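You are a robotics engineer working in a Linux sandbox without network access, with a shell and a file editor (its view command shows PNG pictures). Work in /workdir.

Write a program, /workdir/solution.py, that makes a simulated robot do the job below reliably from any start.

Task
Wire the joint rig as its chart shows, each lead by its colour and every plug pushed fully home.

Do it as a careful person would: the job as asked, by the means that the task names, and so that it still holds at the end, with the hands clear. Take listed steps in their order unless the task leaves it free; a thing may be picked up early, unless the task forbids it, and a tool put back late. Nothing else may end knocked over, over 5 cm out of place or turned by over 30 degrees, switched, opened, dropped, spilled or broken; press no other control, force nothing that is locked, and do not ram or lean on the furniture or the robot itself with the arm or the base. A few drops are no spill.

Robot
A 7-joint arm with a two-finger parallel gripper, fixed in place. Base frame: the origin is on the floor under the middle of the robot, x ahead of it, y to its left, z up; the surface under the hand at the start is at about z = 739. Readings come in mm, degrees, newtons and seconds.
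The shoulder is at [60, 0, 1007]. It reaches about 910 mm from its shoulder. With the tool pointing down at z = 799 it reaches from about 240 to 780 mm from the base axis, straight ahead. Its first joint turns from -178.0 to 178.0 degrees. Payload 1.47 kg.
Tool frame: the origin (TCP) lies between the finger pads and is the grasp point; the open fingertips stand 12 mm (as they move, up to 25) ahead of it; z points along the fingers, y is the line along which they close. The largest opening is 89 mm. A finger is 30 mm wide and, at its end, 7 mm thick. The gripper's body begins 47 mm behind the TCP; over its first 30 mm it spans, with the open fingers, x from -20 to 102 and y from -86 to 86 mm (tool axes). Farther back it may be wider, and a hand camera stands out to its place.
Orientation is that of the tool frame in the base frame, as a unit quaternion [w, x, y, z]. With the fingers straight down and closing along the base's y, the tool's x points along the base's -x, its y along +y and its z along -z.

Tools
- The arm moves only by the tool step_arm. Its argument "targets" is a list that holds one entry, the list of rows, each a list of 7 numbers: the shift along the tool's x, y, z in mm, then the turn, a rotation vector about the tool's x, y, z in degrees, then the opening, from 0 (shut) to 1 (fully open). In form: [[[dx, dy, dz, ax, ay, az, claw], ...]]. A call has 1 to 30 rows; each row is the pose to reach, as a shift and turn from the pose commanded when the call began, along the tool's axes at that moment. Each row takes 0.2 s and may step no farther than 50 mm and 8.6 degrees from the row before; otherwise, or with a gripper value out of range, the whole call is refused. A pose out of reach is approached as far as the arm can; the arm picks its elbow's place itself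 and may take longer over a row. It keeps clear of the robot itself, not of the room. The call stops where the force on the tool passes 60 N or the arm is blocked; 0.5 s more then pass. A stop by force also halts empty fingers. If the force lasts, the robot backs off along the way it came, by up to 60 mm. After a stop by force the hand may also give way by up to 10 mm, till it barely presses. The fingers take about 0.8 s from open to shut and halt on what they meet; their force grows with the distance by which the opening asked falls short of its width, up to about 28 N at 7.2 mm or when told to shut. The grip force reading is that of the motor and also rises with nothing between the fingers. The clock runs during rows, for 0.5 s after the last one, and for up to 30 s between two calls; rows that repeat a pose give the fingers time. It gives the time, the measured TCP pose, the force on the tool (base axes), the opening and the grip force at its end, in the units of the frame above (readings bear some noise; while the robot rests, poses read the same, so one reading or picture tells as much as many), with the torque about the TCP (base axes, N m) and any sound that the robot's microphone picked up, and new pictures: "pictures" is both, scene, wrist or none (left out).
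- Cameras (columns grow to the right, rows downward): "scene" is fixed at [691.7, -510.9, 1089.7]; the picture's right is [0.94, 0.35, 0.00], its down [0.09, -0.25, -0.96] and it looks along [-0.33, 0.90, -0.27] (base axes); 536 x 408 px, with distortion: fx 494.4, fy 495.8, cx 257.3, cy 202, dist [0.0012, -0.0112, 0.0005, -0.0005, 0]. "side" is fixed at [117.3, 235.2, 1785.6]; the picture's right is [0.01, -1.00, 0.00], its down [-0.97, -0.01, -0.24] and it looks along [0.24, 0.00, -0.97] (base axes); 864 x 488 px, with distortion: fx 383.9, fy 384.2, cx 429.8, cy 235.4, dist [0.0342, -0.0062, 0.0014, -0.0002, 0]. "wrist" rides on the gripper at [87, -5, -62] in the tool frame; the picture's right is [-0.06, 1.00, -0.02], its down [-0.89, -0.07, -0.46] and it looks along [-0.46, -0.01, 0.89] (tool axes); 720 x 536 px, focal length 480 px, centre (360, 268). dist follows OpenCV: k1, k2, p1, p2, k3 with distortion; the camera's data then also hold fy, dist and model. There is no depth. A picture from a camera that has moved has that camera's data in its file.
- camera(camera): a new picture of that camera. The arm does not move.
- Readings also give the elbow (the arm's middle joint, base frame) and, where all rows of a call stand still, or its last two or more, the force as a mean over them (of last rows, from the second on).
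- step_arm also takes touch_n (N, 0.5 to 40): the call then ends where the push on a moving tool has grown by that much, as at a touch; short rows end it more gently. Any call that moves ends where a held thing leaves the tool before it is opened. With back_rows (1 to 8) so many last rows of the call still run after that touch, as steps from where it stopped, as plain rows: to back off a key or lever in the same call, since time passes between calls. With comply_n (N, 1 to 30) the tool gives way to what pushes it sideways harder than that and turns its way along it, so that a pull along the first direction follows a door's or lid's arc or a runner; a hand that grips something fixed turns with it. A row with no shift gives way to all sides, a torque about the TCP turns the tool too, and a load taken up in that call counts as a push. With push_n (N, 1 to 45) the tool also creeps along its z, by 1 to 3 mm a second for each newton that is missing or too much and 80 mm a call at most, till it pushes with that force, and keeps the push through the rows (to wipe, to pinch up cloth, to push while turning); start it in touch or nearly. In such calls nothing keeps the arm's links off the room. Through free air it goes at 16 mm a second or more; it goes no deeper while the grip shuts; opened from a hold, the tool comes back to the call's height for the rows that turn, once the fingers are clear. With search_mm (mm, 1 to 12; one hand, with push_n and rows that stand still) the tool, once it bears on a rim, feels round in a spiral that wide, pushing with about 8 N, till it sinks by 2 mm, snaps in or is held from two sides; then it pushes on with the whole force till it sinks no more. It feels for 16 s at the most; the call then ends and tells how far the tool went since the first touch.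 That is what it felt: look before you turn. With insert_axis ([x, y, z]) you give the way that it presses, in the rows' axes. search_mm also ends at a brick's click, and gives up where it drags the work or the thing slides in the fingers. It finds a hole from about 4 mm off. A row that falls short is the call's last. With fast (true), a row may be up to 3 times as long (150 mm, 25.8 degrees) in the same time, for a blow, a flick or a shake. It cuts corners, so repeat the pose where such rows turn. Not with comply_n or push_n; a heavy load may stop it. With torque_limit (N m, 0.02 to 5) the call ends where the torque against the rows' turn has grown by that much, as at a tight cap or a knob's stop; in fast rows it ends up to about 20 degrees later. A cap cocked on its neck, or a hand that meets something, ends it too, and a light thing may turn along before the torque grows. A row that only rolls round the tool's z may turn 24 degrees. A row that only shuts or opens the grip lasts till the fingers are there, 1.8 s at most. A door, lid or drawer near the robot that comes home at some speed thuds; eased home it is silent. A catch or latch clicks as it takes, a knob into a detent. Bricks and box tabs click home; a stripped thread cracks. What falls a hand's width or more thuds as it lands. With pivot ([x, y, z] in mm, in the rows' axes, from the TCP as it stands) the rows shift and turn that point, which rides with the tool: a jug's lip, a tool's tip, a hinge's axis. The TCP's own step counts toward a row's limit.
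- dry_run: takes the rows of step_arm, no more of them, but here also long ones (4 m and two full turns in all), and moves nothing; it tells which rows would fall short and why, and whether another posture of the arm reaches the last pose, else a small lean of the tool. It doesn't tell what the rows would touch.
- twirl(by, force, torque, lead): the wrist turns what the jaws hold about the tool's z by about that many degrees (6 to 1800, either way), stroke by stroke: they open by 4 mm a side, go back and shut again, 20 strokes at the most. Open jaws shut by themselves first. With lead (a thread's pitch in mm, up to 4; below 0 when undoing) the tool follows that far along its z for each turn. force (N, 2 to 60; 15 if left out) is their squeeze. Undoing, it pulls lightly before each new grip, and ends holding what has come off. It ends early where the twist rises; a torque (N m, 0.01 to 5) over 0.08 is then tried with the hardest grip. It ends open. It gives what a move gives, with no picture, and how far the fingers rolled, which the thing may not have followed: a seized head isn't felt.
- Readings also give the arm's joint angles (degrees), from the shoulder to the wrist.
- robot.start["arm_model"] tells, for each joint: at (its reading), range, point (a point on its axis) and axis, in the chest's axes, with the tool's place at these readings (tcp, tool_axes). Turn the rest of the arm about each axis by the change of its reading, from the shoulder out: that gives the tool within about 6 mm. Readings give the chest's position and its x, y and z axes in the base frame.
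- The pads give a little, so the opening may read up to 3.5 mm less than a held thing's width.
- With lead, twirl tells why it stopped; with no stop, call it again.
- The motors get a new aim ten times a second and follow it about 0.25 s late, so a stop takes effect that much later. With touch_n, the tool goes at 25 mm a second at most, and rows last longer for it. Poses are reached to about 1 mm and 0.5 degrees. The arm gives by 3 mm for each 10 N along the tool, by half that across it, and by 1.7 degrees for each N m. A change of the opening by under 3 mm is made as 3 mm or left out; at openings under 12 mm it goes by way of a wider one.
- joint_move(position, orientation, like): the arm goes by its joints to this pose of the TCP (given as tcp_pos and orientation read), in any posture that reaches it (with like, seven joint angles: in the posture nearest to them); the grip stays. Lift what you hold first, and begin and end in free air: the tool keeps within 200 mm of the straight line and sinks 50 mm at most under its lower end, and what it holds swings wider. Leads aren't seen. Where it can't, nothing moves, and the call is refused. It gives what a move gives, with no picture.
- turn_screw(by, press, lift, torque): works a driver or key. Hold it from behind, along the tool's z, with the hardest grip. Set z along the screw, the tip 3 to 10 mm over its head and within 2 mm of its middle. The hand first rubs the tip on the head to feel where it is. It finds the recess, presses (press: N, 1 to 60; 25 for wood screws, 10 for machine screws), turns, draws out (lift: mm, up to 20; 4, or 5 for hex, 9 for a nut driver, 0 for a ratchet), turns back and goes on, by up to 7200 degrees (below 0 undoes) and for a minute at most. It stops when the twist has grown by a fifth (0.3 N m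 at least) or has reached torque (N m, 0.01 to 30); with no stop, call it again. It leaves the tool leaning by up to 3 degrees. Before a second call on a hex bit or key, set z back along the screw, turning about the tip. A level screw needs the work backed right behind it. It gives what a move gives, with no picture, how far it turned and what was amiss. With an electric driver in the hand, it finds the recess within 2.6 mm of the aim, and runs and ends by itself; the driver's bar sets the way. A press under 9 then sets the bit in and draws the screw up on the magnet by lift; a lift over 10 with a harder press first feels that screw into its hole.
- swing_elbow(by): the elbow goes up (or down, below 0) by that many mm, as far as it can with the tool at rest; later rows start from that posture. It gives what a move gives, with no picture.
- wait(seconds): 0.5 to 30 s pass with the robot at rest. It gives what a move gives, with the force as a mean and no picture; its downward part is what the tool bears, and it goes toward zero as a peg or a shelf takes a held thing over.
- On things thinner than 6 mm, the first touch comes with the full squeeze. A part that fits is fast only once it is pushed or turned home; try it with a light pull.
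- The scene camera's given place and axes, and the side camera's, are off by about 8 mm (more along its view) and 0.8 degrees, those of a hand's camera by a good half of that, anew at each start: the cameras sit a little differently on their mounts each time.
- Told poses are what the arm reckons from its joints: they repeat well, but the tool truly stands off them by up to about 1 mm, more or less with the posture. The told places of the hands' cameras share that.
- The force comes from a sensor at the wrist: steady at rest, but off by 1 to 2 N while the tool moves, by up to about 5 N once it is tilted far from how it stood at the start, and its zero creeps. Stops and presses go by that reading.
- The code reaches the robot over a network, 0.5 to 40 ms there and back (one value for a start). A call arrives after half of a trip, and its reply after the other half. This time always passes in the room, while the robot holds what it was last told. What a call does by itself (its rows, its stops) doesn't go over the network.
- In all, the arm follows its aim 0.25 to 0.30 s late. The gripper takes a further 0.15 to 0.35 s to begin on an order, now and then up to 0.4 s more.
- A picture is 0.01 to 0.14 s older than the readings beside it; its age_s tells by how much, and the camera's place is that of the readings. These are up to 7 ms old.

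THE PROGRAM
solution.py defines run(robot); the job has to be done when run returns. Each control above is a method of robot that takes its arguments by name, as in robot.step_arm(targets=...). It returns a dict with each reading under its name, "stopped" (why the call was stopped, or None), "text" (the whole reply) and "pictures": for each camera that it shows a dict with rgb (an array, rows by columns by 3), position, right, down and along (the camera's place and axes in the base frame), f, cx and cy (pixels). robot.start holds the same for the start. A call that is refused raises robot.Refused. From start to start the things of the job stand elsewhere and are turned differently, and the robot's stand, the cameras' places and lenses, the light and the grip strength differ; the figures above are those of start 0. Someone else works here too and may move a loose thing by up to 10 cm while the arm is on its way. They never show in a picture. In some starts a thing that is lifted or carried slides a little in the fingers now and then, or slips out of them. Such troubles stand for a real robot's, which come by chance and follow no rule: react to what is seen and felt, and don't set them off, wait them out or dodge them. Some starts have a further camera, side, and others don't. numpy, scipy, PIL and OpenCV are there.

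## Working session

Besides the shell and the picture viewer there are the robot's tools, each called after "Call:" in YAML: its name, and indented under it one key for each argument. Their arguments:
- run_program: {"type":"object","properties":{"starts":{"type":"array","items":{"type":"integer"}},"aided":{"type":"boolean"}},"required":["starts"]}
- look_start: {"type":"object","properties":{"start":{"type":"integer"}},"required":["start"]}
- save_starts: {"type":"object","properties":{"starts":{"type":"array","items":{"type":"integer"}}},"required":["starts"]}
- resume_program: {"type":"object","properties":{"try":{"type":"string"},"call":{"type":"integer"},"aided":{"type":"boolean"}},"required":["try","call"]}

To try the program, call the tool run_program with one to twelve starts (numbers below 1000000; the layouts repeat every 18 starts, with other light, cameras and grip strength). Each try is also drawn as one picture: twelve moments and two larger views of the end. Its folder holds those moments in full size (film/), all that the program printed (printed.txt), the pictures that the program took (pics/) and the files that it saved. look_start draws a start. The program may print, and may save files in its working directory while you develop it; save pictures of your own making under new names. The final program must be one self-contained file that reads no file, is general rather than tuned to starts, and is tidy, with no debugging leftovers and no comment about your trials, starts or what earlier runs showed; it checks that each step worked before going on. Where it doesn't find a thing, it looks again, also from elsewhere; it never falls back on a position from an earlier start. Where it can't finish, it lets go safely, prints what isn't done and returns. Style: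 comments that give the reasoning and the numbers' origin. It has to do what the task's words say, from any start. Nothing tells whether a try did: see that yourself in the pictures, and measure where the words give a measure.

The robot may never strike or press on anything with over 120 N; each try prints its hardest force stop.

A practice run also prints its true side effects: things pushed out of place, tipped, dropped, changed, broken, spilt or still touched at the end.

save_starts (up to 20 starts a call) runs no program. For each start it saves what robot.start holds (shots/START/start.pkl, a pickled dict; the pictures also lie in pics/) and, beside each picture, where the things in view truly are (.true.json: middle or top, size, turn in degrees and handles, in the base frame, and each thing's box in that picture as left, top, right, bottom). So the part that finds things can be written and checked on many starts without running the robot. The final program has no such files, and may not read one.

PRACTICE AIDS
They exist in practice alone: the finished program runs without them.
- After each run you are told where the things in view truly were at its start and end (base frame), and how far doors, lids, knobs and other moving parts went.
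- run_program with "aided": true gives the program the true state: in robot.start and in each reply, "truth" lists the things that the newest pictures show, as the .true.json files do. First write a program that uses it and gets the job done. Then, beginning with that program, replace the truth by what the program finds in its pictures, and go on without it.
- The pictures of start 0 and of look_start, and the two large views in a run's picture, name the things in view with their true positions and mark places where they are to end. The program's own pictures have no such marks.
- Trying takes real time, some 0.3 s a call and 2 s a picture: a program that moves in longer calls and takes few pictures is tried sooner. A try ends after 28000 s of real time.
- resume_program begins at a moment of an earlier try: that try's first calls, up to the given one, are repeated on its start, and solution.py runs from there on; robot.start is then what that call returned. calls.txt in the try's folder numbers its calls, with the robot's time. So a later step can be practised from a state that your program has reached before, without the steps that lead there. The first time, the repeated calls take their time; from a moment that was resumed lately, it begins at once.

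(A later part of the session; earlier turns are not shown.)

```bash
cd /workdir && ls && wc -l src/* dev.py && cat src/a_head.py src/b_arm.py
```

```text
cal2.pkl
dev.py
geo0.py
m1.py
m2.py
mont.py
pics
runs
shots
solution.py
src
start0
v
xlib.py
   61 src/a_head.py
  142 src/b_arm.py
  156 src/c_view.py
   81 src/z_job1.py
   36 dev.py
  476 total
"""Wire the joint rig as its chart shows."""
import itertools
from dataclasses import dataclass, replace

import cv2
import numpy as np
from scipy import ndimage
from scipy.optimize import least_squares
from scipy.spatial.transform import Rotation

X, Y, Z = np.eye(3)

# The hand, from the robot's description.
FULL_OPENING = 89.0
TIP = 24.5              # fingertips ahead of the TCP at openings under 30 mm
FINGER_HALF = 15.0      # half a finger's width
FINGER_THICK = 7.0
ROUGH_BENCH = 739.0     # good to 10 mm; it serves for the first look only

# The make of the rig, scaled off calibrated pictures.
SOCKETS = 12            # in one row, in the order of the dots on the chart
RING = 11.0             # middle radius of the 3 mm wide ring printed round each socket
SOCKET_HEIGHT = 40.0
MODULE_HEIGHT = 86.0
CRUISE = 200.0          # TCP height at which the hand clears the 140 mm knobs on the modules


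class Trouble(Exception):
    """A step did not work out."""


def unit(v):
    return v / np.linalg.norm(v, axis=-1, keepdims=True)


def turn(axis, degrees):
    return Rotation.from_rotvec(np.radians(degrees) * axis).as_matrix()


def turn_between(a, b):
    """The rotation vector from orientation a to b, in a's axes and in degrees."""
    return np.degrees(Rotation.from_matrix(a.T @ b).as_rotvec())


def wrap(degrees):
    return (degrees + 180) % 360 - 180


def ahead(heading):
    return np.array([np.cos(np.radians(heading)), np.sin(np.radians(heading)), 0.0])


def heading_of(v):
    return np.degrees(np.arctan2(v[1], v[0]))


def hand_axes(heading, tilt=0.0, roll=0.0):
    """Fingers down with the camera behind them, looking along the heading; tilt leans them forward."""
    return turn(Z, heading) @ turn(X, roll) @ turn(Y, 180 - tilt)


class Arm:
    """Moves the arm. Poses are in a level work frame, at first the base frame.

    With the camera behind the fingers, the last joint works near the 10 degree gap in its range.
    So each posture lies on one `side` of the gap (-1 or 1), and is chosen here.
    """

    def __init__(self, robot):
        self.robot, self.reading = robot, robot.start
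        self.origin, self.axes = np.zeros(3), np.eye(3)
        self.opening = min(FULL_OPENING, robot.start["gripper_width"])
        model, chest = robot.start["arm_model"], np.array(robot.start["chest axes"])
        self.zero = np.array(model["at"])
        self.pivots = np.array(model["point"]) @ chest + robot.start["chest position"]
        self.hinges = unit(np.array(model["axis"]) @ chest)
        self.tool = (np.array(model["tcp"]) @ chest + robot.start["chest position"],
                     (np.array(model["tool_axes"]) @ chest).T)
        # Keep 10 degrees from every stop, the elbow up and neither straight nor folded,
        # and the wrist off its singular straight position.
        low, high = np.array(model["range"]).T
        self.limits = (np.maximum(low + 10, [-180, -60, -180, 28, -65, 10, -180]),
                       np.minimum(high - 10, [180, 90, 180, 155, 65, 180, 180]))
        self.p, self.R = self.measured()

    def set_frame(self, origin, axes):
        self.origin, self.axes = origin, axes
        self.p, self.R = self.measured()

    def to_work(self, p, R):
        return (p - self.origin) @ self.axes, self.axes.T @ R

    def measured(self):
        return self.to_work(np.array(self.reading["tcp_pos"]),
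                            Rotation.from_quat(np.roll(self.reading["orientation"], -1)).as_matrix())

    @property
    def joints(self):
        return np.array(self.reading["joint angles"])

    @property
    def side(self):
        return 1 if self.joints[6] > 0 else -1

    @property
    def width(self):
        return self.reading["gripper_width"]

    @property
    def shoulder(self):
        return (self.pivots[0] - self.origin) @ self.axes

    def forward(self, q):
        """The tool's pose at these joint angles, and its Jacobian per degree."""
        R, shift, pivots, hinges = self.axes.T, -self.origin @ self.axes, [], []
        turns = Rotation.from_rotvec(self.hinges * np.radians(q - self.zero)[:, None]).as_matrix()
        for step, pivot, hinge in zip(turns, self.pivots, self.hinges):
            pivots.append(R @ pivot + shift)
            hinges.append(R @ hinge)
            shift, R = shift + R @ (pivot - step @ pivot), R @ step
        p = R @ self.tool[0] + shift
        return p, R @ self.tool[1], np.radians(np.c_[np.cross(hinges, p - np.array(pivots)), hinges].T)

    def solve(self, p, R, seed, pull):
        """Joint angles for a pose, drawn weakly toward the seed, or None if it is out of reach."""
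        def miss(q):
            at, axes, _ = self.forward(q)
            return np.r_[at - p, 300 * Rotation.from_matrix(axes @ R.T).as_rotvec(), pull * (q - seed)]

        def slope(q):
            return np.r_[self.forward(q)[2] * np.repeat([1, 300], 3)[:, None], np.diag(pull)]

        first = np.clip(seed, self.limits[0] + 1, self.limits[1] - 1)
        fit = least_squares(miss, first, slope, bounds=self.limits, ftol=1e-3, max_nfev=40)
        return fit.x if np.linalg.norm(fit.fun[:6]) < 1 else None

    def posture(self, p, R, side=None):
        """The elbow-up posture for a pose on that side; with no side, the present one comes first."""
        if side is None:
            q = self.posture(p, R, self.side)
            return q if q is not None else self.posture(p, R, -self.side)
        bearing = heading_of(self.axes @ (p - self.shoulder))
        wrist = wrap(bearing - heading_of(-self.axes @ R[:, 0])) + 180 * side
        if abs(wrist) > 225:    # swinging the elbow out makes up 60 degrees at the very most
            return None
        # The shoulder is singular upright, so start it leaning the way that the elbow must swing.
        lean = 40 * side if abs(wrist) > 165 else 0
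        seed = np.array([bearing + lean, 20, -lean, 110, 0, 50, wrist])
        return self.solve(p, R, seed, np.array([0, 0, 0.003, 0, 0.01, 0, 0]))

    def fly(self, p, R, q, splits=3):
        """Go to a pose in free air by the joints, in hops that each stay near the straight line."""
        if q is None:
            raise Trouble("a pose is out of reach")
        shares = np.linspace(0, 1, 9)[:, None]
        path = self.joints + shares * (q - self.joints)
        stray = np.array([self.forward(step)[0] for step in path]) - self.p - shares * (p - self.p)
        if splits and (stray[:, 2].min() < -15 or np.abs(stray).max() > 45):
            via, axes = (self.p + p) / 2, self.forward(path[4])[1]
            between = self.solve(via, axes, path[4], np.full(7, 0.003))
            if between is not None:
                self.fly(via, axes, between, splits - 1)
                return self.fly(p, R, q, splits - 1)
        try:
            self.reading = self.robot.joint_move(
                position=(self.axes @ p + self.origin).tolist(), like=q.tolist(),
                orientation=np.roll(Rotation.from_matrix(self.axes @ R).as_quat(), 1).tolist())
        except self.robot.Refused as refusal:
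            raise Trouble(f"a move was refused: {refusal}") from refusal
        self.p, self.R = self.measured()
        if self.reading["stopped"]:
            raise Trouble(self.reading["stopped"])

    def send(self, rows, **options):
        rows = [[*map(float, row), self.opening / FULL_OPENING] for row in rows]
        self.reading = self.robot.step_arm(targets=[rows], **options)

    def line(self, p, R=None, speed=150.0, **options):
        """Go straight to a pose at that speed (mm/s); tells whether the tool got there."""
        R = self.R if R is None else R
        change = np.r_[(p - self.p) @ self.R, turn_between(self.R, R)]
        # A row lasts 0.2 s and may turn 8.6 degrees; a call holds 30 rows.
        count = int(max(np.linalg.norm(change[:3]) / (0.2 * speed), np.linalg.norm(change[3:]) / 6)) + 1
        if count > 29:
            halfway = self.R @ turn(change[3:], 0.5)
            return self.line((self.p + p) / 2, halfway, speed, **options) and self.line(p, R, speed, **options)
        self.send([change * min(1, k / count) for k in range(1, count + 2)], **options)
        at, axes = self.measured()
        there = (not self.reading["stopped"] and np.linalg.norm(at - p) < 2.5
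                 and np.linalg.norm(turn_between(axes, R)) < 1.5)
        self.p, self.R = (np.array(p, float), R) if there else (at, axes)
        return there

    def jaws(self, opening):
        self.opening = float(opening)
        self.send([np.zeros(6)])

    def picture(self):
        """A wrist picture. A picture is up to 0.14 s old, so the arm rests for a row first."""
        self.send([np.zeros(6)], pictures="wrist")
        return self.reading["pictures"]["wrist"]
```

```bash
cd /workdir && cat src/c_view.py src/z_job1.py dev.py
```

```text
class View:
    """A wrist picture together with where the camera stood, in the work frame."""

    def __init__(self, picture):
        self.rgb, self.f = picture["rgb"], picture["f"]
        self.centre = np.array([picture["cx"], picture["cy"]])
        self.grey = cv2.cvtColor(self.rgb, cv2.COLOR_RGB2GRAY).astype(np.float32)
        axes = np.column_stack([picture["right"], picture["down"], picture["along"]])
        self.told = np.array(picture["position"], float), Rotation.from_matrix(axes).as_matrix()
        self.p, self.R = self.told

    def place(self, mount, origin, axes):
        """Apply the camera's mounting error (shift in mm, turn in degrees) and a work frame."""
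        p, R = self.told
        self.p, self.R = (p + R @ mount[:3] - origin) @ axes, axes.T @ R @ turn(mount[3:], 1)

    def pixels(self, points):
        local = (points - self.p) @ self.R
        return self.centre + self.f * local[..., :2] / np.maximum(local[..., 2:], 1)

    def rays(self, pixels):
        flat = (np.asarray(pixels) - self.centre) / self.f
        return unit(np.concatenate([flat, np.ones_like(flat[..., :1])], -1) @ self.R.T)

    def meet(self, pixels, point, normal):
        """Where the pixels' rays meet a plane."""
        rays = self.rays(pixels)
        return self.p + rays * (((point - self.p) @ normal) / (rays @ normal))[..., None]

    def sample(self, image, points, outside=0):
        """The image's values at a two-dimensional array of points in space."""
        pixels = np.clip(self.pixels(points), -9, 9999).astype(np.float32)
        return cv2.remap(image, pixels, None, cv2.INTER_LINEAR, borderValue=outside)


def ring_outlines(view):
    """Light or dark blobs with a hole and an elliptic outline: (ray, distance if a ring, sign)."""
    level = np.log(cv2.GaussianBlur(view.grey, (0, 0), 0.7) + 10)
    level -= cv2.GaussianBlur(level, (0, 0), 6)
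    found = []
    for sign, contrast in itertools.product((1, -1), (0.1, 0.04, 0.2)):
        outlines, tree = cv2.findContours((sign * level > contrast).astype(np.uint8),
                                          cv2.RETR_CCOMP, cv2.CHAIN_APPROX_NONE)
        for k, outline in enumerate(outlines):
            if tree[0, k, 2] < 0 or not 40 < len(outline) < 400:
                continue
            # Seen along its own ray, a circle's long axis is its true diameter.
            rays = view.rays(outline[:, 0])
            ray = unit(rays.mean(0))
            across = np.linalg.svd(ray[None])[2][1:]
            flat = (view.f * (rays @ across.T) / (rays @ ray)[:, None]).astype(np.float32)
            middle, size, angle = cv2.fitEllipse(flat)
            radii = np.linalg.norm((flat - middle) @ turn(Z, angle)[:2, :2] / size, axis=1)
            distance = view.f * 2 * (RING + 1.5) / max(size)
            known = any(ray @ r > 0.9999 and abs(distance / d - 1) < 0.15 and sign == s for r, d, s in found)
            if radii.std() * min(size) < 0.55 and not known:
                found.append((ray, distance, sign))
    return found


def measure_ring(view, centre, normal, sign):
    """Centre a ring by its two edges on 48 spokes: (pixel, distance by its size), or None."""
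    angles, radii = np.linspace(0, 2 * np.pi, 48, endpoint=False), np.arange(7.2, 15.5, 0.1)
    terms = np.c_[np.ones(48), np.cos(angles), np.sin(angles)]
    plane = np.array([np.cross(normal, Z), Z])
    for _ in range(4):
        spokes = sign * view.sample(view.grey, centre + (terms[:, 1:] @ plane)[:, None] * radii[:, None])
        slope = ndimage.gaussian_filter1d(spokes, 4, axis=1, order=1, mode="nearest")
        inner, outer = radii[slope.argmax(1)], radii[slope.argmin(1)]
        middle, weight = (inner + outer) / 2, np.ones(48)
        for _ in range(5):
            fit = np.linalg.lstsq(terms * weight[:, None], middle * weight, rcond=None)[0]
            miss = np.abs(middle - terms @ fit)
            weight = 1 / (1 + (miss / 0.4) ** 2)
        centre = view.p + (centre + fit[1:] @ plane - view.p) * RING / np.clip(fit[0], 9, 13)
    if np.mean((miss < 0.45) & (np.abs(outer - inner - 3.2) < 1.6)) > 0.8 and abs(fit[0] - RING) < 0.2:
        return view.pixels(centre), np.linalg.norm(centre - view.p)
    return None


class Rig:
    """The row of sockets and the wrist camera's mounting error, fitted to all rings seen so far.

    Its frame has x along the row, y into the modules' faces and z up from the bench.
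    """

    def __init__(self):
        self.mount, self.origin, self.axes = np.zeros(6), np.zeros(3), np.eye(3)
        self.marks = []         # each socket's x
        self.sightings = []     # (view, index into marks, pixel, distance)

    @property
    def sockets(self):
        return np.array([[x, 0, SOCKET_HEIGHT] for x in sorted(self.marks)])

    def place(self, view):
        view.place(self.mount, self.origin, self.axes)

    def first_row(self, view):
        """Take up the frame of the longest level row of at least three rings in the picture."""
        outlines, best = ring_outlines(view), 2
        for (a, far_a, _), (b, far_b, _) in itertools.combinations(outlines, 2):
            drop = (a[2] * far_a + b[2] * far_b) / 2
            if abs(view.p[2] + drop - ROUGH_BENCH - SOCKET_HEIGHT) > 50:
                continue
            point = view.p + a * drop / a[2]
            normal = np.cross(Z, unit(a / a[2] - b / b[2]))
            normal *= np.sign(normal @ a)
            row = [view.p + ray * drop / ray[2] for ray, _, _ in outlines]
            count = sum(abs((at - point) @ normal) < 4 and measure_ring(view, at, normal, sign) is not None
                        for at, (_, _, sign) in zip(row, outlines))
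            if count > best:
                best, self.origin = count, point - SOCKET_HEIGHT * Z
                self.axes = np.column_stack([np.cross(normal, Z), normal, Z])
        return best > 2

    def add(self, view):
        if not self.marks and not self.first_row(view):
            return
        self.place(view)
        for ray, distance, sign in ring_outlines(view):
            at = view.p - ray * view.p[1] / ray[1]
            if abs(at[2] - SOCKET_HEIGHT) > 25 or abs(np.linalg.norm(at - view.p) / distance - 1) > 0.2:
                continue
            ring = measure_ring(view, at, Y, sign)
            if ring:
                # Sockets are over 50 mm apart, so a ring within 25 mm of a mark is that socket.
                if all(abs(x - at[0]) > 25 for x in self.marks):
                    self.marks.append(at[0])
                self.sightings.append((view, np.argmin(np.abs(np.array(self.marks) - at[0])), *ring))
        if self.sightings:
            self.adjust()

    def adjust(self):
        """Bundle adjustment. The mount is held to the stated error of about 5 mm and 0.5 degrees."""
        views = {sighting[0] for sighting in self.sightings}

        def unpack(x):
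            return x[:6], self.origin + self.axes @ [0, x[6], x[7]], self.axes @ turn(Z, x[8]), list(x[9:])

        def miss(x):
            *frame, marks = unpack(x)
            for view in views:
                view.place(*frame)
            misses = [x[:3] / 5, x[3:6] / 0.5]
            for view, index, pixel, distance in self.sightings:
                at = np.array([marks[index], 0, SOCKET_HEIGHT])
                misses.append(np.r_[(view.pixels(at) - pixel) / 0.5,
                                    (np.linalg.norm(at - view.p) / distance - 1) / 0.02])
            return np.concatenate(misses)

        fit = least_squares(miss, np.r_[self.mount, 0, 0, 0, self.marks], loss="soft_l1", f_scale=2, ftol=1e-5)
        self.scatter = np.sqrt(np.mean(miss(fit.x) ** 2))
        self.mount, self.origin, self.axes, self.marks = unpack(fit.x)


class Job:
    def __init__(self, robot):
        self.arm, self.rig = Arm(robot), Rig()

    def look(self):
        view = View(self.arm.picture())
        self.rig.place(view)
        return view

    def go(self, p, R, side=None):
        """Go to a pose at cruising height; one that is out of reach is drawn toward mid reach."""
        arm = self.arm
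        if arm.p[2] < CRUISE - 5:
            arm.line(np.r_[arm.p[:2], CRUISE])
        out = (p - arm.shoulder) * [1, 1, 0]
        inward = unit(out) * np.sign(450 - np.linalg.norm(out))
        for shift in range(0, 250, 25):
            q = arm.posture(p + shift * inward, R, side)
            if q is not None:
                return arm.fly(p + shift * inward, R, q)
        raise Trouble("a pose is out of reach")

    def sight_rings(self, p, R):
        try:
            self.go(p, R)
        except Trouble as trouble:
            print(trouble)
            return
        self.rig.add(self.look())
        self.arm.set_frame(self.rig.origin, self.rig.axes)
        rig = self.rig
        if rig.marks: print('rig', len(rig.marks), len(rig.sightings), np.round(rig.mount, 2), np.round(rig.origin, 1), round(heading_of(rig.axes[:, 1]), 2), round(rig.scatter, 2), self.arm.joints, self.arm.reading['time'])

    def find_rig(self):
        arm, rig = self.arm, self.rig
        first = heading_of(arm.p - arm.shoulder)
        for reach, swing in itertools.product((430, 500), (0, 25, -25, 50, -50, 80, -80)):
            if rig.marks:
                break
            p = np.r_[(arm.shoulder + reach * ahead(first + swing))[:2], ROUGH_BENCH + CRUISE + 20]
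            self.sight_rings(p, hand_axes(first + swing + 15 * arm.side, 15))
        else:
            raise Trouble("the rig was not found")
        for attempt in range(12):
            if len(rig.marks) >= SOCKETS:
                break
            looked = [sighting[0].p[0] for sighting in rig.sightings]
            left = min(looked) - min(rig.marks) > max(rig.marks) - max(looked)
            x = min(rig.marks) - 30 if left else max(rig.marks) + 30
            self.sight_rings(np.array([x, -150 + 5 * attempt, CRUISE]), hand_axes(90, 20))
        if len(rig.marks) != SOCKETS:
            raise Trouble(f"{len(rig.marks)} sockets were found, not {SOCKETS}")
        stations = [(0.15, 0, 30), (0.15, -35, 0), (0.3, 30, 0), (0.5, -40, 20), (0.5, 40, 20), (0.7, -30, 0), (0.85, 35, 0), (0.85, 0, 30)]
        for share, swing, tilt in stations[::-arm.side]:
            target = rig.sockets[0] + share * (rig.sockets[-1] - rig.sockets[0])
            back = 40 + 4 * tilt
            self.sight_rings(np.r_[(target - back * ahead(90 + swing))[:2], CRUISE], hand_axes(90 + swing, tilt))


def run(robot):
    job = Job(robot)
    job.find_rig()
    rig, arm = job.rig, job.arm
    S = rig.sockets
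    print('marks', np.round(S[:, 0] - S[0, 0], 1), 'shoulder', np.round(arm.shoulder - S[0]), 'bench err', rig.origin[2] - np.median([t['foot_top_z'][0] for t in robot.start['truth'] if 'plug' in t['name']]))
    note(robot, 'rig', (rig.mount, rig.origin, rig.axes, rig.marks))
    mid = S.mean(0)[0]; mid = (S[0, 0] + S[-1, 0]) / 2
    job.go(np.array([mid, -120, 380]), hand_axes(90, 35)); job.look(); note(robot, 'chart')
    for x in np.linspace(S[0, 0], S[-1, 0], 4)[::-arm.side]:
        p = np.array([x, -100, 330])
        job.go(p, hand_axes(90, 0)); job.look(); note(robot, 'survey')
    for name in ('black plug', 'green plug'):
        t = [t for t in robot.start['truth'] if t['name'] == name][0]
        c = (np.array(t['centre']) - rig.origin) @ rig.axes
        h = (t['yaw'] + 90 - heading_of(rig.axes[:, 0])) % 180
        for d in ([-70, 0], [70, 0]):
            p = c + turn(Z, h - 90) @ np.r_[d, 0] + 50 * ahead(h); p[2] = CRUISE
            job.go(p, hand_axes(h, 0)); job.look(); note(robot, 'near')
        p = c - 15 * ahead(h); p[2] = CRUISE
        job.go(p, hand_axes(h, 5)); arm.opening = 26; p[2] = 85
        arm.line(p); job.look(); note(robot, 'hover')


# ---- development harness ----
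import pickle as _pickle, time as _time, traceback as _tb
class _Spy:
    def __init__(s, robot):
        s._r = robot; s.start = robot.start; s.Refused = robot.Refused; s.log = [('start', {}, s._slim(robot.start))]; s.n = 0; s.cpu = 0; s.truth = robot.start.get('truth')
    def _slim(s, r):
        r = dict(r)
        r['pictures'] = {c: {k: (cv2.imencode('.png', v)[1].tobytes() if k == 'rgb' else v) for k, v in p.items()} for c, p in r.get('pictures', {}).items() if c == 'wrist'}
        return r
    def __getattr__(s, name):
        def call(**kw):
            s.n += 1
            try:
                r = getattr(s._r, name)(**kw)
            except s._r.Refused as e:
                s.log.append((name, kw, {'refused': str(e)})); print('REFUSED', s.n, name, e, kw if name != 'step_arm' else ''); raise
            s.log.append((name, kw, s._slim(r)))
            if r.get('truth'): s.truth = r['truth']
            if r.get('heard') and 'snap' not in str(r['heard']): print('   heard', r['heard'], 'call', s.n)
            return r
        return call
def note(robot, tag, data=None):
    SPY.log.append(('note', tag, data))
_run = run
def run(robot):
    global SPY
    SPY = _Spy(robot); t0 = _time.time(); c0 = _time.process_time()
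    try:
        _run(SPY)
    except Exception:
        print('CRASH', _tb.format_exc())
    finally:
        _pickle.dump(SPY.log, open('log.pkl', 'wb'))
        print('real %.0f s, cpu %.0f s, calls %d' % (_time.time() - t0, _time.process_time() - c0, SPY.n))
```

```bash
cd /workdir && ls runs/010_start5 runs/010_start5/pics && cat runs/010_start5/printed.txt | cut -c1-250 && cat runs/010_start1/printed.txt | cut -c1-350 && cat runs/010_start3/printed.txt | cut -c1-350; cat runs/010_start0/printed.txt | cut -c1-250; cat mont.py
```

```text
runs/010_start5:
calls.txt
film
film.png
log.pkl
pics
printed.txt
solution.py

runs/010_start5/pics:
000_scene.json
000_scene.png
000_side.json
000_side.png
000_wrist.json
000_wrist.png
002_wrist.json
002_wrist.png
008_wrist.json
008_wrist.png
015_wrist.json
015_wrist.png
020_wrist.json
020_wrist.png
024_wrist.json
024_wrist.png
026_wrist.json
026_wrist.png
028_wrist.json
028_wrist.png
031_wrist.json
031_wrist.png
033_wrist.json
033_wrist.png
035_wrist.json
035_wrist.png
038_wrist.json
038_wrist.png
040_wrist.json
040_wrist.png
042_wrist.json
042_wrist.png
rig 2 2 [ 0.    0.   -0.    0.    0.02  0.03] [254.4 710.5 731.1] 47.54 0.04 [  51.7  -16.7    9.4  139.9   -1.9   42.4 -162.8] 2.4
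rig 7 8 [ 0.26 -0.12 -0.98 -0.15  0.32 -0.25] [251.7 707.5 733.5] 47.97 0.2 [ -54.    46.4   90.8  120.6  -55.8   50.7 -165.4] 9.4
rig 10 12 [ 0.65  0.17 -1.98 -0.32  0.3  -0.16] [252.3 708.3 735.2] 47.83 0.19 [ 104.8   18.   -23.2  107.2   -6.8   40.2 -139.7] 17.5
rig 10 15 [-1.45 -7.16 -1.16 -0.47  0.24 -0.15] [249.6 705.3 730.5] 47.8 0.47 [-10.   24.2  21.4  97.9   5.6  43.8 137.3] 25.3
rig 10 17 [-1.01 -6.87 -1.67 -0.4   0.25 -0.16] [249.5 705.1 730.5] 47.8 0.53 [ 104.8   30.9  -17.6   87.6   -6.    48.1 -133.5] 33.0
rig 10 19 [-0.63 -6.98 -2.42 -0.31  0.26 -0.17] [248.8 704.4 730.4] 47.81 0.54 [ 104.2   31.9  -17.4   86.3   -5.7   48.4 -134. ] 34.7
rig 10 21 [-0.56 -6.74 -2.44 -0.31  0.26 -0.17] [248.9 704.6 730.5] 47.81 0.54 [ 103.8   32.5  -17.2   85.2   -5.5   48.7 -134.3] 36.4
rig 10 23 [-0.26 -6.76 -3.26 -0.23  0.26 -0.18] [248.3 703.9 730.6] 47.81 0.54 [ 103.1   33.3  -17.    83.9   -5.3   49.1 -134.8] 38.1
rig 10 25 [-0.21 -6.46 -3.29 -0.23  0.27 -0.18] [248.4 704.  730.8] 47.81 0.53 [ 102.7   33.9  -16.9   82.9   -5.1   49.5 -135.2] 39.7
rig 10 27 [-0.33 -6.12 -2.54 -0.29  0.28 -0.17] [249.1 704.8 730.9] 47.81 0.53 [ 102.1   34.8  -16.7   81.6   -4.8   49.9 -135.6] 41.4
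rig 10 29 [-0.33 -5.96 -2.45 -0.3   0.28 -0.17] [249.3 704.9 731. ] 47.8 0.52 [ 101.4   35.7  -16.5   80.    -4.5   50.4 -136.1] 43.1
rig 10 31 [-0.18 -6.   -3.05 -0.25  0.27 -0.17] [248.8 704.4 731.1] 47.8 0.51 [ 100.8   36.6  -16.2   78.5   -4.3   50.9 -136.6] 44.8
rig 10 33 [-0.27 -5.65 -2.35 -0.3   0.27 -0.17] [249.5 705.2 731.2] 47.8 0.51 [ 100.3   37.3  -16.1   77.4   -4.1   51.3 -136.9] 46.4
CRASH Traceback (most recent call last):
  File "solution.py", line 471, in run
    _run(SPY)
    ~~~~^^^^^
  File "solution.py", line 421, in run
    job.find_rig()
    ~~~~~~~~~~~~^^
  File "solution.py", line 411, in find_rig
    raise Trouble(f"{len(rig.marks)} sockets were found, not {SOCKETS}")
<run_path>.Trouble: 10 sockets were found, not 12

real 31 s, cpu 2 s, calls 35
rig 5 5 [-0.   -0.   -0.   -0.03 -0.03 -0.03] [707.9 156.9 747.5] 38.92 0.06 [  13.6  -16.8    9.8  139.9   -1.9   42.4 -162.4] 2.5
rig 5 8 [-0.85 -1.71 -1.91  0.02 -0.18 -0.27] [705.1 154.7 747.7] 39.23 0.18 [-26.7   8.2  27.6 116.8  12.8  41.  132.6] 10.0
rig 8 14 [ 2.84 -0.43 -1.04  0.17 -0.38 -0.05] [705.  154.6 748.6] 38.71 0.34 [ -2.2 -18.7  41.8 141.6  22.   34.1 164.5] 13.7
REFUSED 10 joint_move it found no way there; nothing moved {'position': [322.424059282281, 404.6391972159172, 948.4539461003853], 'like': [134.23256924907983, 46.5339823474906, -98.52803238848686, 116.45183645633257, 54.79701843819652, 78.17029173120706, 164.99999449752653], 'orientation': [-0.004910675371860467, -0.2795726356365715, 0.957951149483
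a move was refused: it found no way there; nothing moved
REFUSED 11 joint_move it found no way there; nothing moved {'position': [324.37491470491557, 406.2025791654028, 948.4539461003853], 'like': [133.72872510254945, 46.37009588223865, -98.11424767231324, 116.09167617047684, 54.84004834490819, 77.97957458716229, 164.99988395865748], 'orientation': [-0.004157079902054434, -0.2796550642566092, 0.957860005
a move was refused: it found no way there; nothing moved
REFUSED 12 joint_move it found no way there; nothing moved {'position': [326.3257701275501, 407.76596111488846, 948.4539461003853], 'like': [133.21509378120152, 46.22886020163739, -97.7009402333828, 115.7227864141686, 54.89089619874805, 77.8075692410441, 164.99832353289153], 'orientation': [-0.003414034092633564, -0.2797233357606252, 0.957775517421
a move was refused: it found no way there; nothing moved
REFUSED 13 joint_move it found no way there; nothing moved {'position': [328.27662555018463, 409.32934306437403, 948.4539461003853], 'like': [132.69155067230906, 46.103960841118585, -97.28572257173971, 115.34433638466444, 54.94488031425516, 77.6517292112388, 164.9986791330206], 'orientation': [-0.002698211457707807, -0.27977204874971406, 0.95769929
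a move was refused: it found no way there; nothing moved
REFUSED 14 joint_move it found no way there; nothing moved {'position': [330.22748097281914, 410.89272501385966, 948.4539461003853], 'like': [132.16336372439798, 45.99493178793084, -96.87091303854984, 114.96001862412936, 55.001756691401305, 77.50614830979077, 164.99989066643215], 'orientation': [-0.001971502031387251, -0.2798152309222113, 0.9576274
a move was refused: it found no way there; nothing moved
REFUSED 15 joint_move it found no way there; nothing moved {'position': [332.1783363954537, 412.45610696334523, 948.4539461003853], 'like': [131.6256643308198, 45.90825795892723, -96.4578840235985, 114.5662359300053, 55.06717283998567, 77.38055609637556, 164.99995187511897], 'orientation': [-0.0012672533444817982, -0.2798412222003034, 0.95756321720
a move was refused: it found no way there; nothing moved
REFUSED 16 joint_move it found no way there; nothing moved {'position': [334.12919181808826, 414.01948891283087, 948.4539461003853], 'like': [131.08140675806283, 45.84036835608854, -96.04672606334209, 114.16471174734941, 55.138577834524284, 77.27020798365807, 164.9999994151835], 'orientation': [-0.0005720235143842405, -0.2798549135419745, 0.9575052
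a move was refused: it found no way there; nothing moved
REFUSED 17 joint_move it found no way there; nothing moved {'position': [336.08004724072276, 415.58287086231644, 948.4539461003853], 'like': [130.53120825344942, 45.79342950924244, -95.63920018194385, 113.7556642265482, 55.21804604926245, 77.17622913385074, 164.99889045414034], 'orientation': [0.00011764898335943913, -0.27985751077722987, 0.9574531
a move was refused: it found no way there; nothing moved
REFUSED 18 joint_move it found no way there; nothing moved {'position': [338.0309026633573, 417.14625281180207, 948.4539461003853], 'like': [129.9770892740645, 45.75992475747072, -95.23305011351458, 113.34012207628535, 55.29982965031119, 77.09252424643829, 164.99990486705022], 'orientation': [0.0008035422508714786, -0.27984947732113435, 0.957406851
a move was refused: it found no way there; nothing moved
REFUSED 19 joint_move it found no way there; nothing moved {'position': [339.9817580859918, 418.7096347612877, 948.4539461003853], 'like': [129.41853722549706, 45.74704766485956, -94.83199399795681, 112.91762129969594, 55.3901551818759, 77.02443431518759, 164.99968540585726], 'orientation': [0.0014868243100516721, -0.2798308614471831, 0.95736613051
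a move was refused: it found no way there; nothing moved
CRASH Traceback (most recent call last):
  File "solution.py", line 471, in run
    _run(SPY)
    ~~~~^^^^^
  File "solution.py", line 421, in run
    job.find_rig()
    ~~~~~~~~~~~~^^
  File "solution.py", line 411, in find_rig
    raise Trouble(f"{len(rig.marks)} sockets were found, not {SOCKETS}")
<run_path>.Trouble: 8 sockets were found, not 12

real 12 s, cpu 1 s, calls 19
rig 9 9 [ 0.   -0.    0.    0.01  0.04  0.04] [694.5 294.6 735.4] 47.21 0.05 [  50.2  -16.8    5.9  140.1   -3.4   42.2 -161.5] 2.6
rig 9 12 [-0.15 -1.84 -2.03  0.02  0.28 -0.2 ] [692.1 292.  737.3] 47.55 0.26 [-11.1  13.6  25.5 112.9   8.6  38.4 139.6] 10.5
rig 11 19 [ 0.96 -4.48 -7.24  0.15  0.24 -0.12] [688.4 287.9 737.7] 47.41 0.3 [ 100.2    9.4  -22.7  117.5  -10.9   36.8 -141.3] 18.3
rig 12 25 [ 1.48 -4.09 -7.4   0.15  0.23 -0.1 ] [688.4 288.  738. ] 47.38 0.31 [ 107.6   25.2  -20.8   95.7   -6.5   45.7 -133.6] 22.0
rig 12 31 [ 1.7  -4.26 -7.17  0.15  0.23 -0.1 ] [688.5 288.1 737.8] 47.38 0.29 [ 131.5   18.3  -45.4  114.6  -14.1   30.5 -126.4] 24.1
rig 12 35 [-0.19 -4.97 -7.12  0.08  0.23 -0.09] [688.2 287.8 737.5] 47.37 0.3 [  79.4   54.     1.5   41.1   -1.3   84.7 -112.1] 27.2
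rig 12 42 [ 0.96 -5.93 -6.2   0.08  0.2  -0.09] [688.3 287.8 736.2] 47.35 0.31 [  32.1   56.5   69.5   66.8  -51.7   87.1 -165.7] 30.2
rig 12 47 [ 0.7  -5.84 -6.06  0.06  0.23 -0.1 ] [688.5 288.1 736.4] 47.37 0.33 [ 102.8   18.4  -34.9  106.5   -9.6   49.6 -111.5] 36.1
rig 12 54 [ 0.67 -5.78 -5.96  0.09  0.22 -0.1 ] [688.5 288.1 736.2] 47.37 0.33 [ 14.2   8.   33.2 119.5  13.2  39.3 130. ] 43.2
rig 12 59 [ 0.73 -6.01 -5.87  0.08  0.21 -0.1 ] [688.4 288.  736. ] 47.37 0.36 [  44.8   27.4    0.2   85.1   -0.2   67.4 -152.1] 50.4
rig 12 63 [ 0.66 -5.91 -5.94  0.08  0.2  -0.09] [688.3 287.9 736.1] 47.35 0.37 [ 31.9  33.5  -1.6  75.8   1.1  70.7 128. ] 57.5
rig 12 68 [ 0.66 -5.9  -5.93  0.09  0.2  -0.09] [688.3 287.9 736.1] 47.35 0.36 [ 37.3  -5.9  -8.7 139.8  26.2  19.3 138.2] 60.4
marks [  0.  100.  182.  234.  286.  338.  418.  472.  553.  606.9 687.9 741.8] shoulder [ 474. -637.  231.] bench err 0.0693174152085021
REFUSED 33 joint_move it found no way there; nothing moved {'position': [334.8856469998178, 450.35082795287536, 1116.0693174152086], 'like': [164.9999332324268, 37.37470519174497, -119.65049428166056, 119.42529385981689, 41.71934352648912, 48.642557112811176, 163.27089169706406], 'orientation': [0.2753984404329136, -0.38295844122363315, 0.873452262
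CRASH Traceback (most recent call last):
  File "solution.py", line 165, in fly
    self.reading = self.robot.joint_move(
                   ~~~~~~~~~~~~~~~~~~~~~^
        position=(self.axes @ p + self.origin).tolist(), like=q.tolist(),
        ^^^^^^^^^^^^^^^^^^^^^^^^^^^^^^^^^^^^^^^^^^^^^^^^^^^^^^^^^^^^^^^^^
        orientation=np.roll(Rotation.from_matrix(self.axes @ R).as_quat(), 1).tolist())
        ^^^^^^^^^^^^^^^^^^^^^^^^^^^^^^^^^^^^^^^^^^^^^^^^^^^^^^^^^^^^^^^^^^^^^^^^^^^^^^^
  File "solution.py", line 456, in call
    r = getattr(s._r, name)(**kw)
           ~~~~~~~~~~~~^^
Refused: it found no way there; nothing moved

The above exception was the direct cause of the following exception:

Traceback (most recent call last):
  File "solution.py", line 471, in run
    _run(SPY)
    ~~~~^^^^^
  File "solution.py", line 427, in run
    job.go(np.array([mid, -120, 380]), hand_axes(90, 35)); job.look(); note(robot, 'chart')
    ~~~~~~^^^^^^^^^^^^^^^^^^^^^^^^^^^^^^^^^^^^^^^^^^^^^^^
  File "solution.py", line 379, in go
    return arm.fly(p + shift * inward, R, q)
           ~~~~~~~^^^^^^^^^^^^^^^^^^^^^^^^^^
  File "solution.py", line 163, in fly
    return self.fly(p, R, q, splits - 1)
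           ~~~~~~~~^^^^^^^^^^^^^^^^^^^^^
  File "solution.py", line 169, in fly
    raise Trouble(f"a move was refused: {refusal}") from refusal
<run_path>.Trouble: a move was refused: it found no way there; nothing moved

real 39 s, cpu 2 s, calls 33
rig 3 3 [ 0. -0.  0.  0.  0.  0.] [717.6 116.6 738.5] 38.85 0.02 [  -1.2  -16.7    9.1  139.9   -2.5   42.4 -162. ] 3.9
rig 3 6 [-3.89 -1.07 -0.73  0.11  0.07  0.23] [714.7 114.3 737.9] 38.49 0.27 [-32.9  10.7  30.2 115.8  12.3  40.5 128.8] 11.2
rig 6 12 [-3.43 -1.48 -1.1   0.06 -0.03  0.51] [714.1 113.9 738.8] 38.18 0.25 [ 17.   -9.8   0.  139.   12.9  32.9 148.7] 13.8
rig 9 19 [-3.41 -1.26 -1.23  0.06 -0.05  0.54] [714.  113.7 739.1] 38.1 0.25 [ -7.5 -22.4  50.4 143.1  28.   34.  164.7] 16.4
rig 11 25 [-2.89 -1.43 -0.79  0.14 -0.05  0.47] [714.3 114.  738.2] 38.23 0.5 [  49.1   -2.9   17.8  130.9  -15.4   35.2 -139.7] 23.9
rig 12 30 [-3.17 -1.75 -0.84  0.05 -0.01  0.48] [714.3 114.  738.5] 38.25 0.51 [ 104.8   13.3  -26.5  112.4  -11.    41.  -131.1] 26.6
rig 12 36 [-2.68 -3.53  1.09  0.08 -0.06  0.48] [714.5 114.1 735.7] 38.25 0.51 [  89.4    0.6  -10.2  129.2  -37.4   32.4 -110. ] 28.7
rig 12 40 [-0.61 -2.99  0.14  0.2  -0.21  0.45] [714.  113.8 736.4] 38.29 0.63 [  69.5   37.3    0.2   69.7   -0.3   72.9 -113.4] 31.5
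rig 12 45 [-2.58 -2.45 -1.4   0.12 -0.04  0.45] [713.7 113.5 738.1] 38.32 0.7 [   5.6   44.6   71.9   90.4  -43.3   77.1 -165.5] 36.1
rig 12 51 [-2.65 -2.62 -1.37  0.03 -0.02  0.44] [713.9 113.7 738.4] 38.33 0.69 [  75.     2.8  -16.3  122.6  -22.9   46.8 -105. ] 41.0
rig 12 57 [-2.81 -2.3  -1.11  0.08 -0.01  0.45] [714.1 113.8 738. ] 38.33 0.82 [ 52.2  -2.4 -21.4 129.1  20.9  41.4 117.9] 47.0
rig 12 62 [-2.51 -2.72 -0.85  0.09 -0.09  0.46] [713.9 113.7 737.6] 38.32 0.93 [ 89.6  60.8 -91.9  95.1  60.9  89.2 165.8] 52.3
rig 12 66 [-2.66 -2.73 -0.88  0.1  -0.06  0.46] [713.8 113.6 737.6] 38.32 0.92 [ 15.4  26.1   0.3  86.9  -0.3  67.1 122.3] 58.9
rig 12 72 [-2.82 -2.66 -0.97  0.1  -0.03  0.46] [713.9 113.6 737.6] 38.32 0.9 [ 28.7 -11.7 -18.9 144.   27.1  22.7 128.1] 61.6
marks [  0.   99.9 182.  234.  286.1 338.1 418.7 472.9 554.  607.9 689.  742.9] shoulder [ 423. -583.  229.] bench err -1.3876009104743616
real 70 s, cpu 2 s, calls 73
import sys, cv2, numpy as np
def mont(files, cols, out, scale=1.0, labels=None):
    ims=[cv2.imread(f) if isinstance(f,str) else f for f in files]
    h=max(i.shape[0] for i in ims); w=max(i.shape[1] for i in ims)
    rows=(len(ims)+cols-1)//cols
    M=np.zeros((rows*h,cols*w,3),np.uint8)
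    for k,i in enumerate(ims):
        r,c=divmod(k,cols)
        M[r*h:r*h+i.shape[0],c*w:c*w+i.shape[1]]=i
        if labels: cv2.putText(M,str(labels[k]),(c*w+4,r*h+18),0,0.6,(0,0,255),2)
    if scale!=1: M=cv2.resize(M,None,fx=scale,fy=scale,interpolation=cv2.INTER_AREA if scale<1 else cv2.INTER_CUBIC)
    cv2.imwrite(out,M)
if __name__=='__main__':
    mont(sys.argv[4:],int(sys.argv[2]),sys.argv[1],float(sys.argv[3]),[f.split('/')[-1][:-4] for f in sys.argv[4:]])
```

View /workdir/start0/pics/000_side.png

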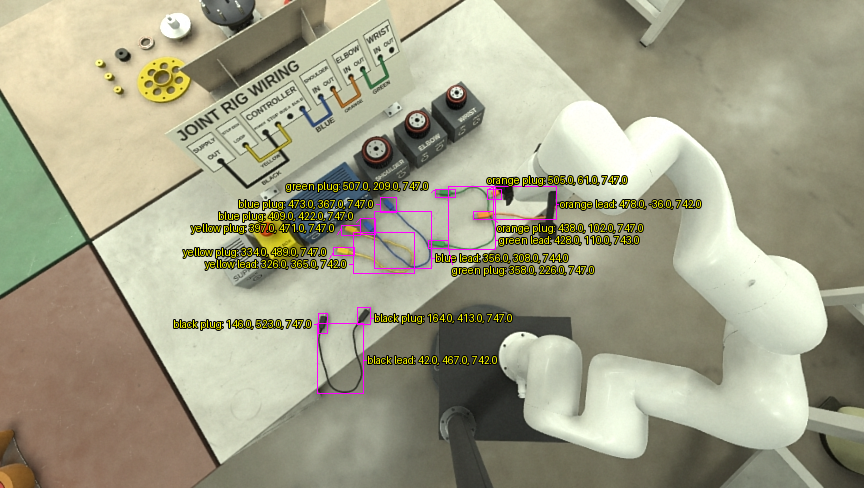

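```bash
cd /workdir && python3 mont.py v/a.png 2 1 runs/010_start5/pics/0{02,08,15,20,24,42}_wrist.png
```

```text
(no output)
```

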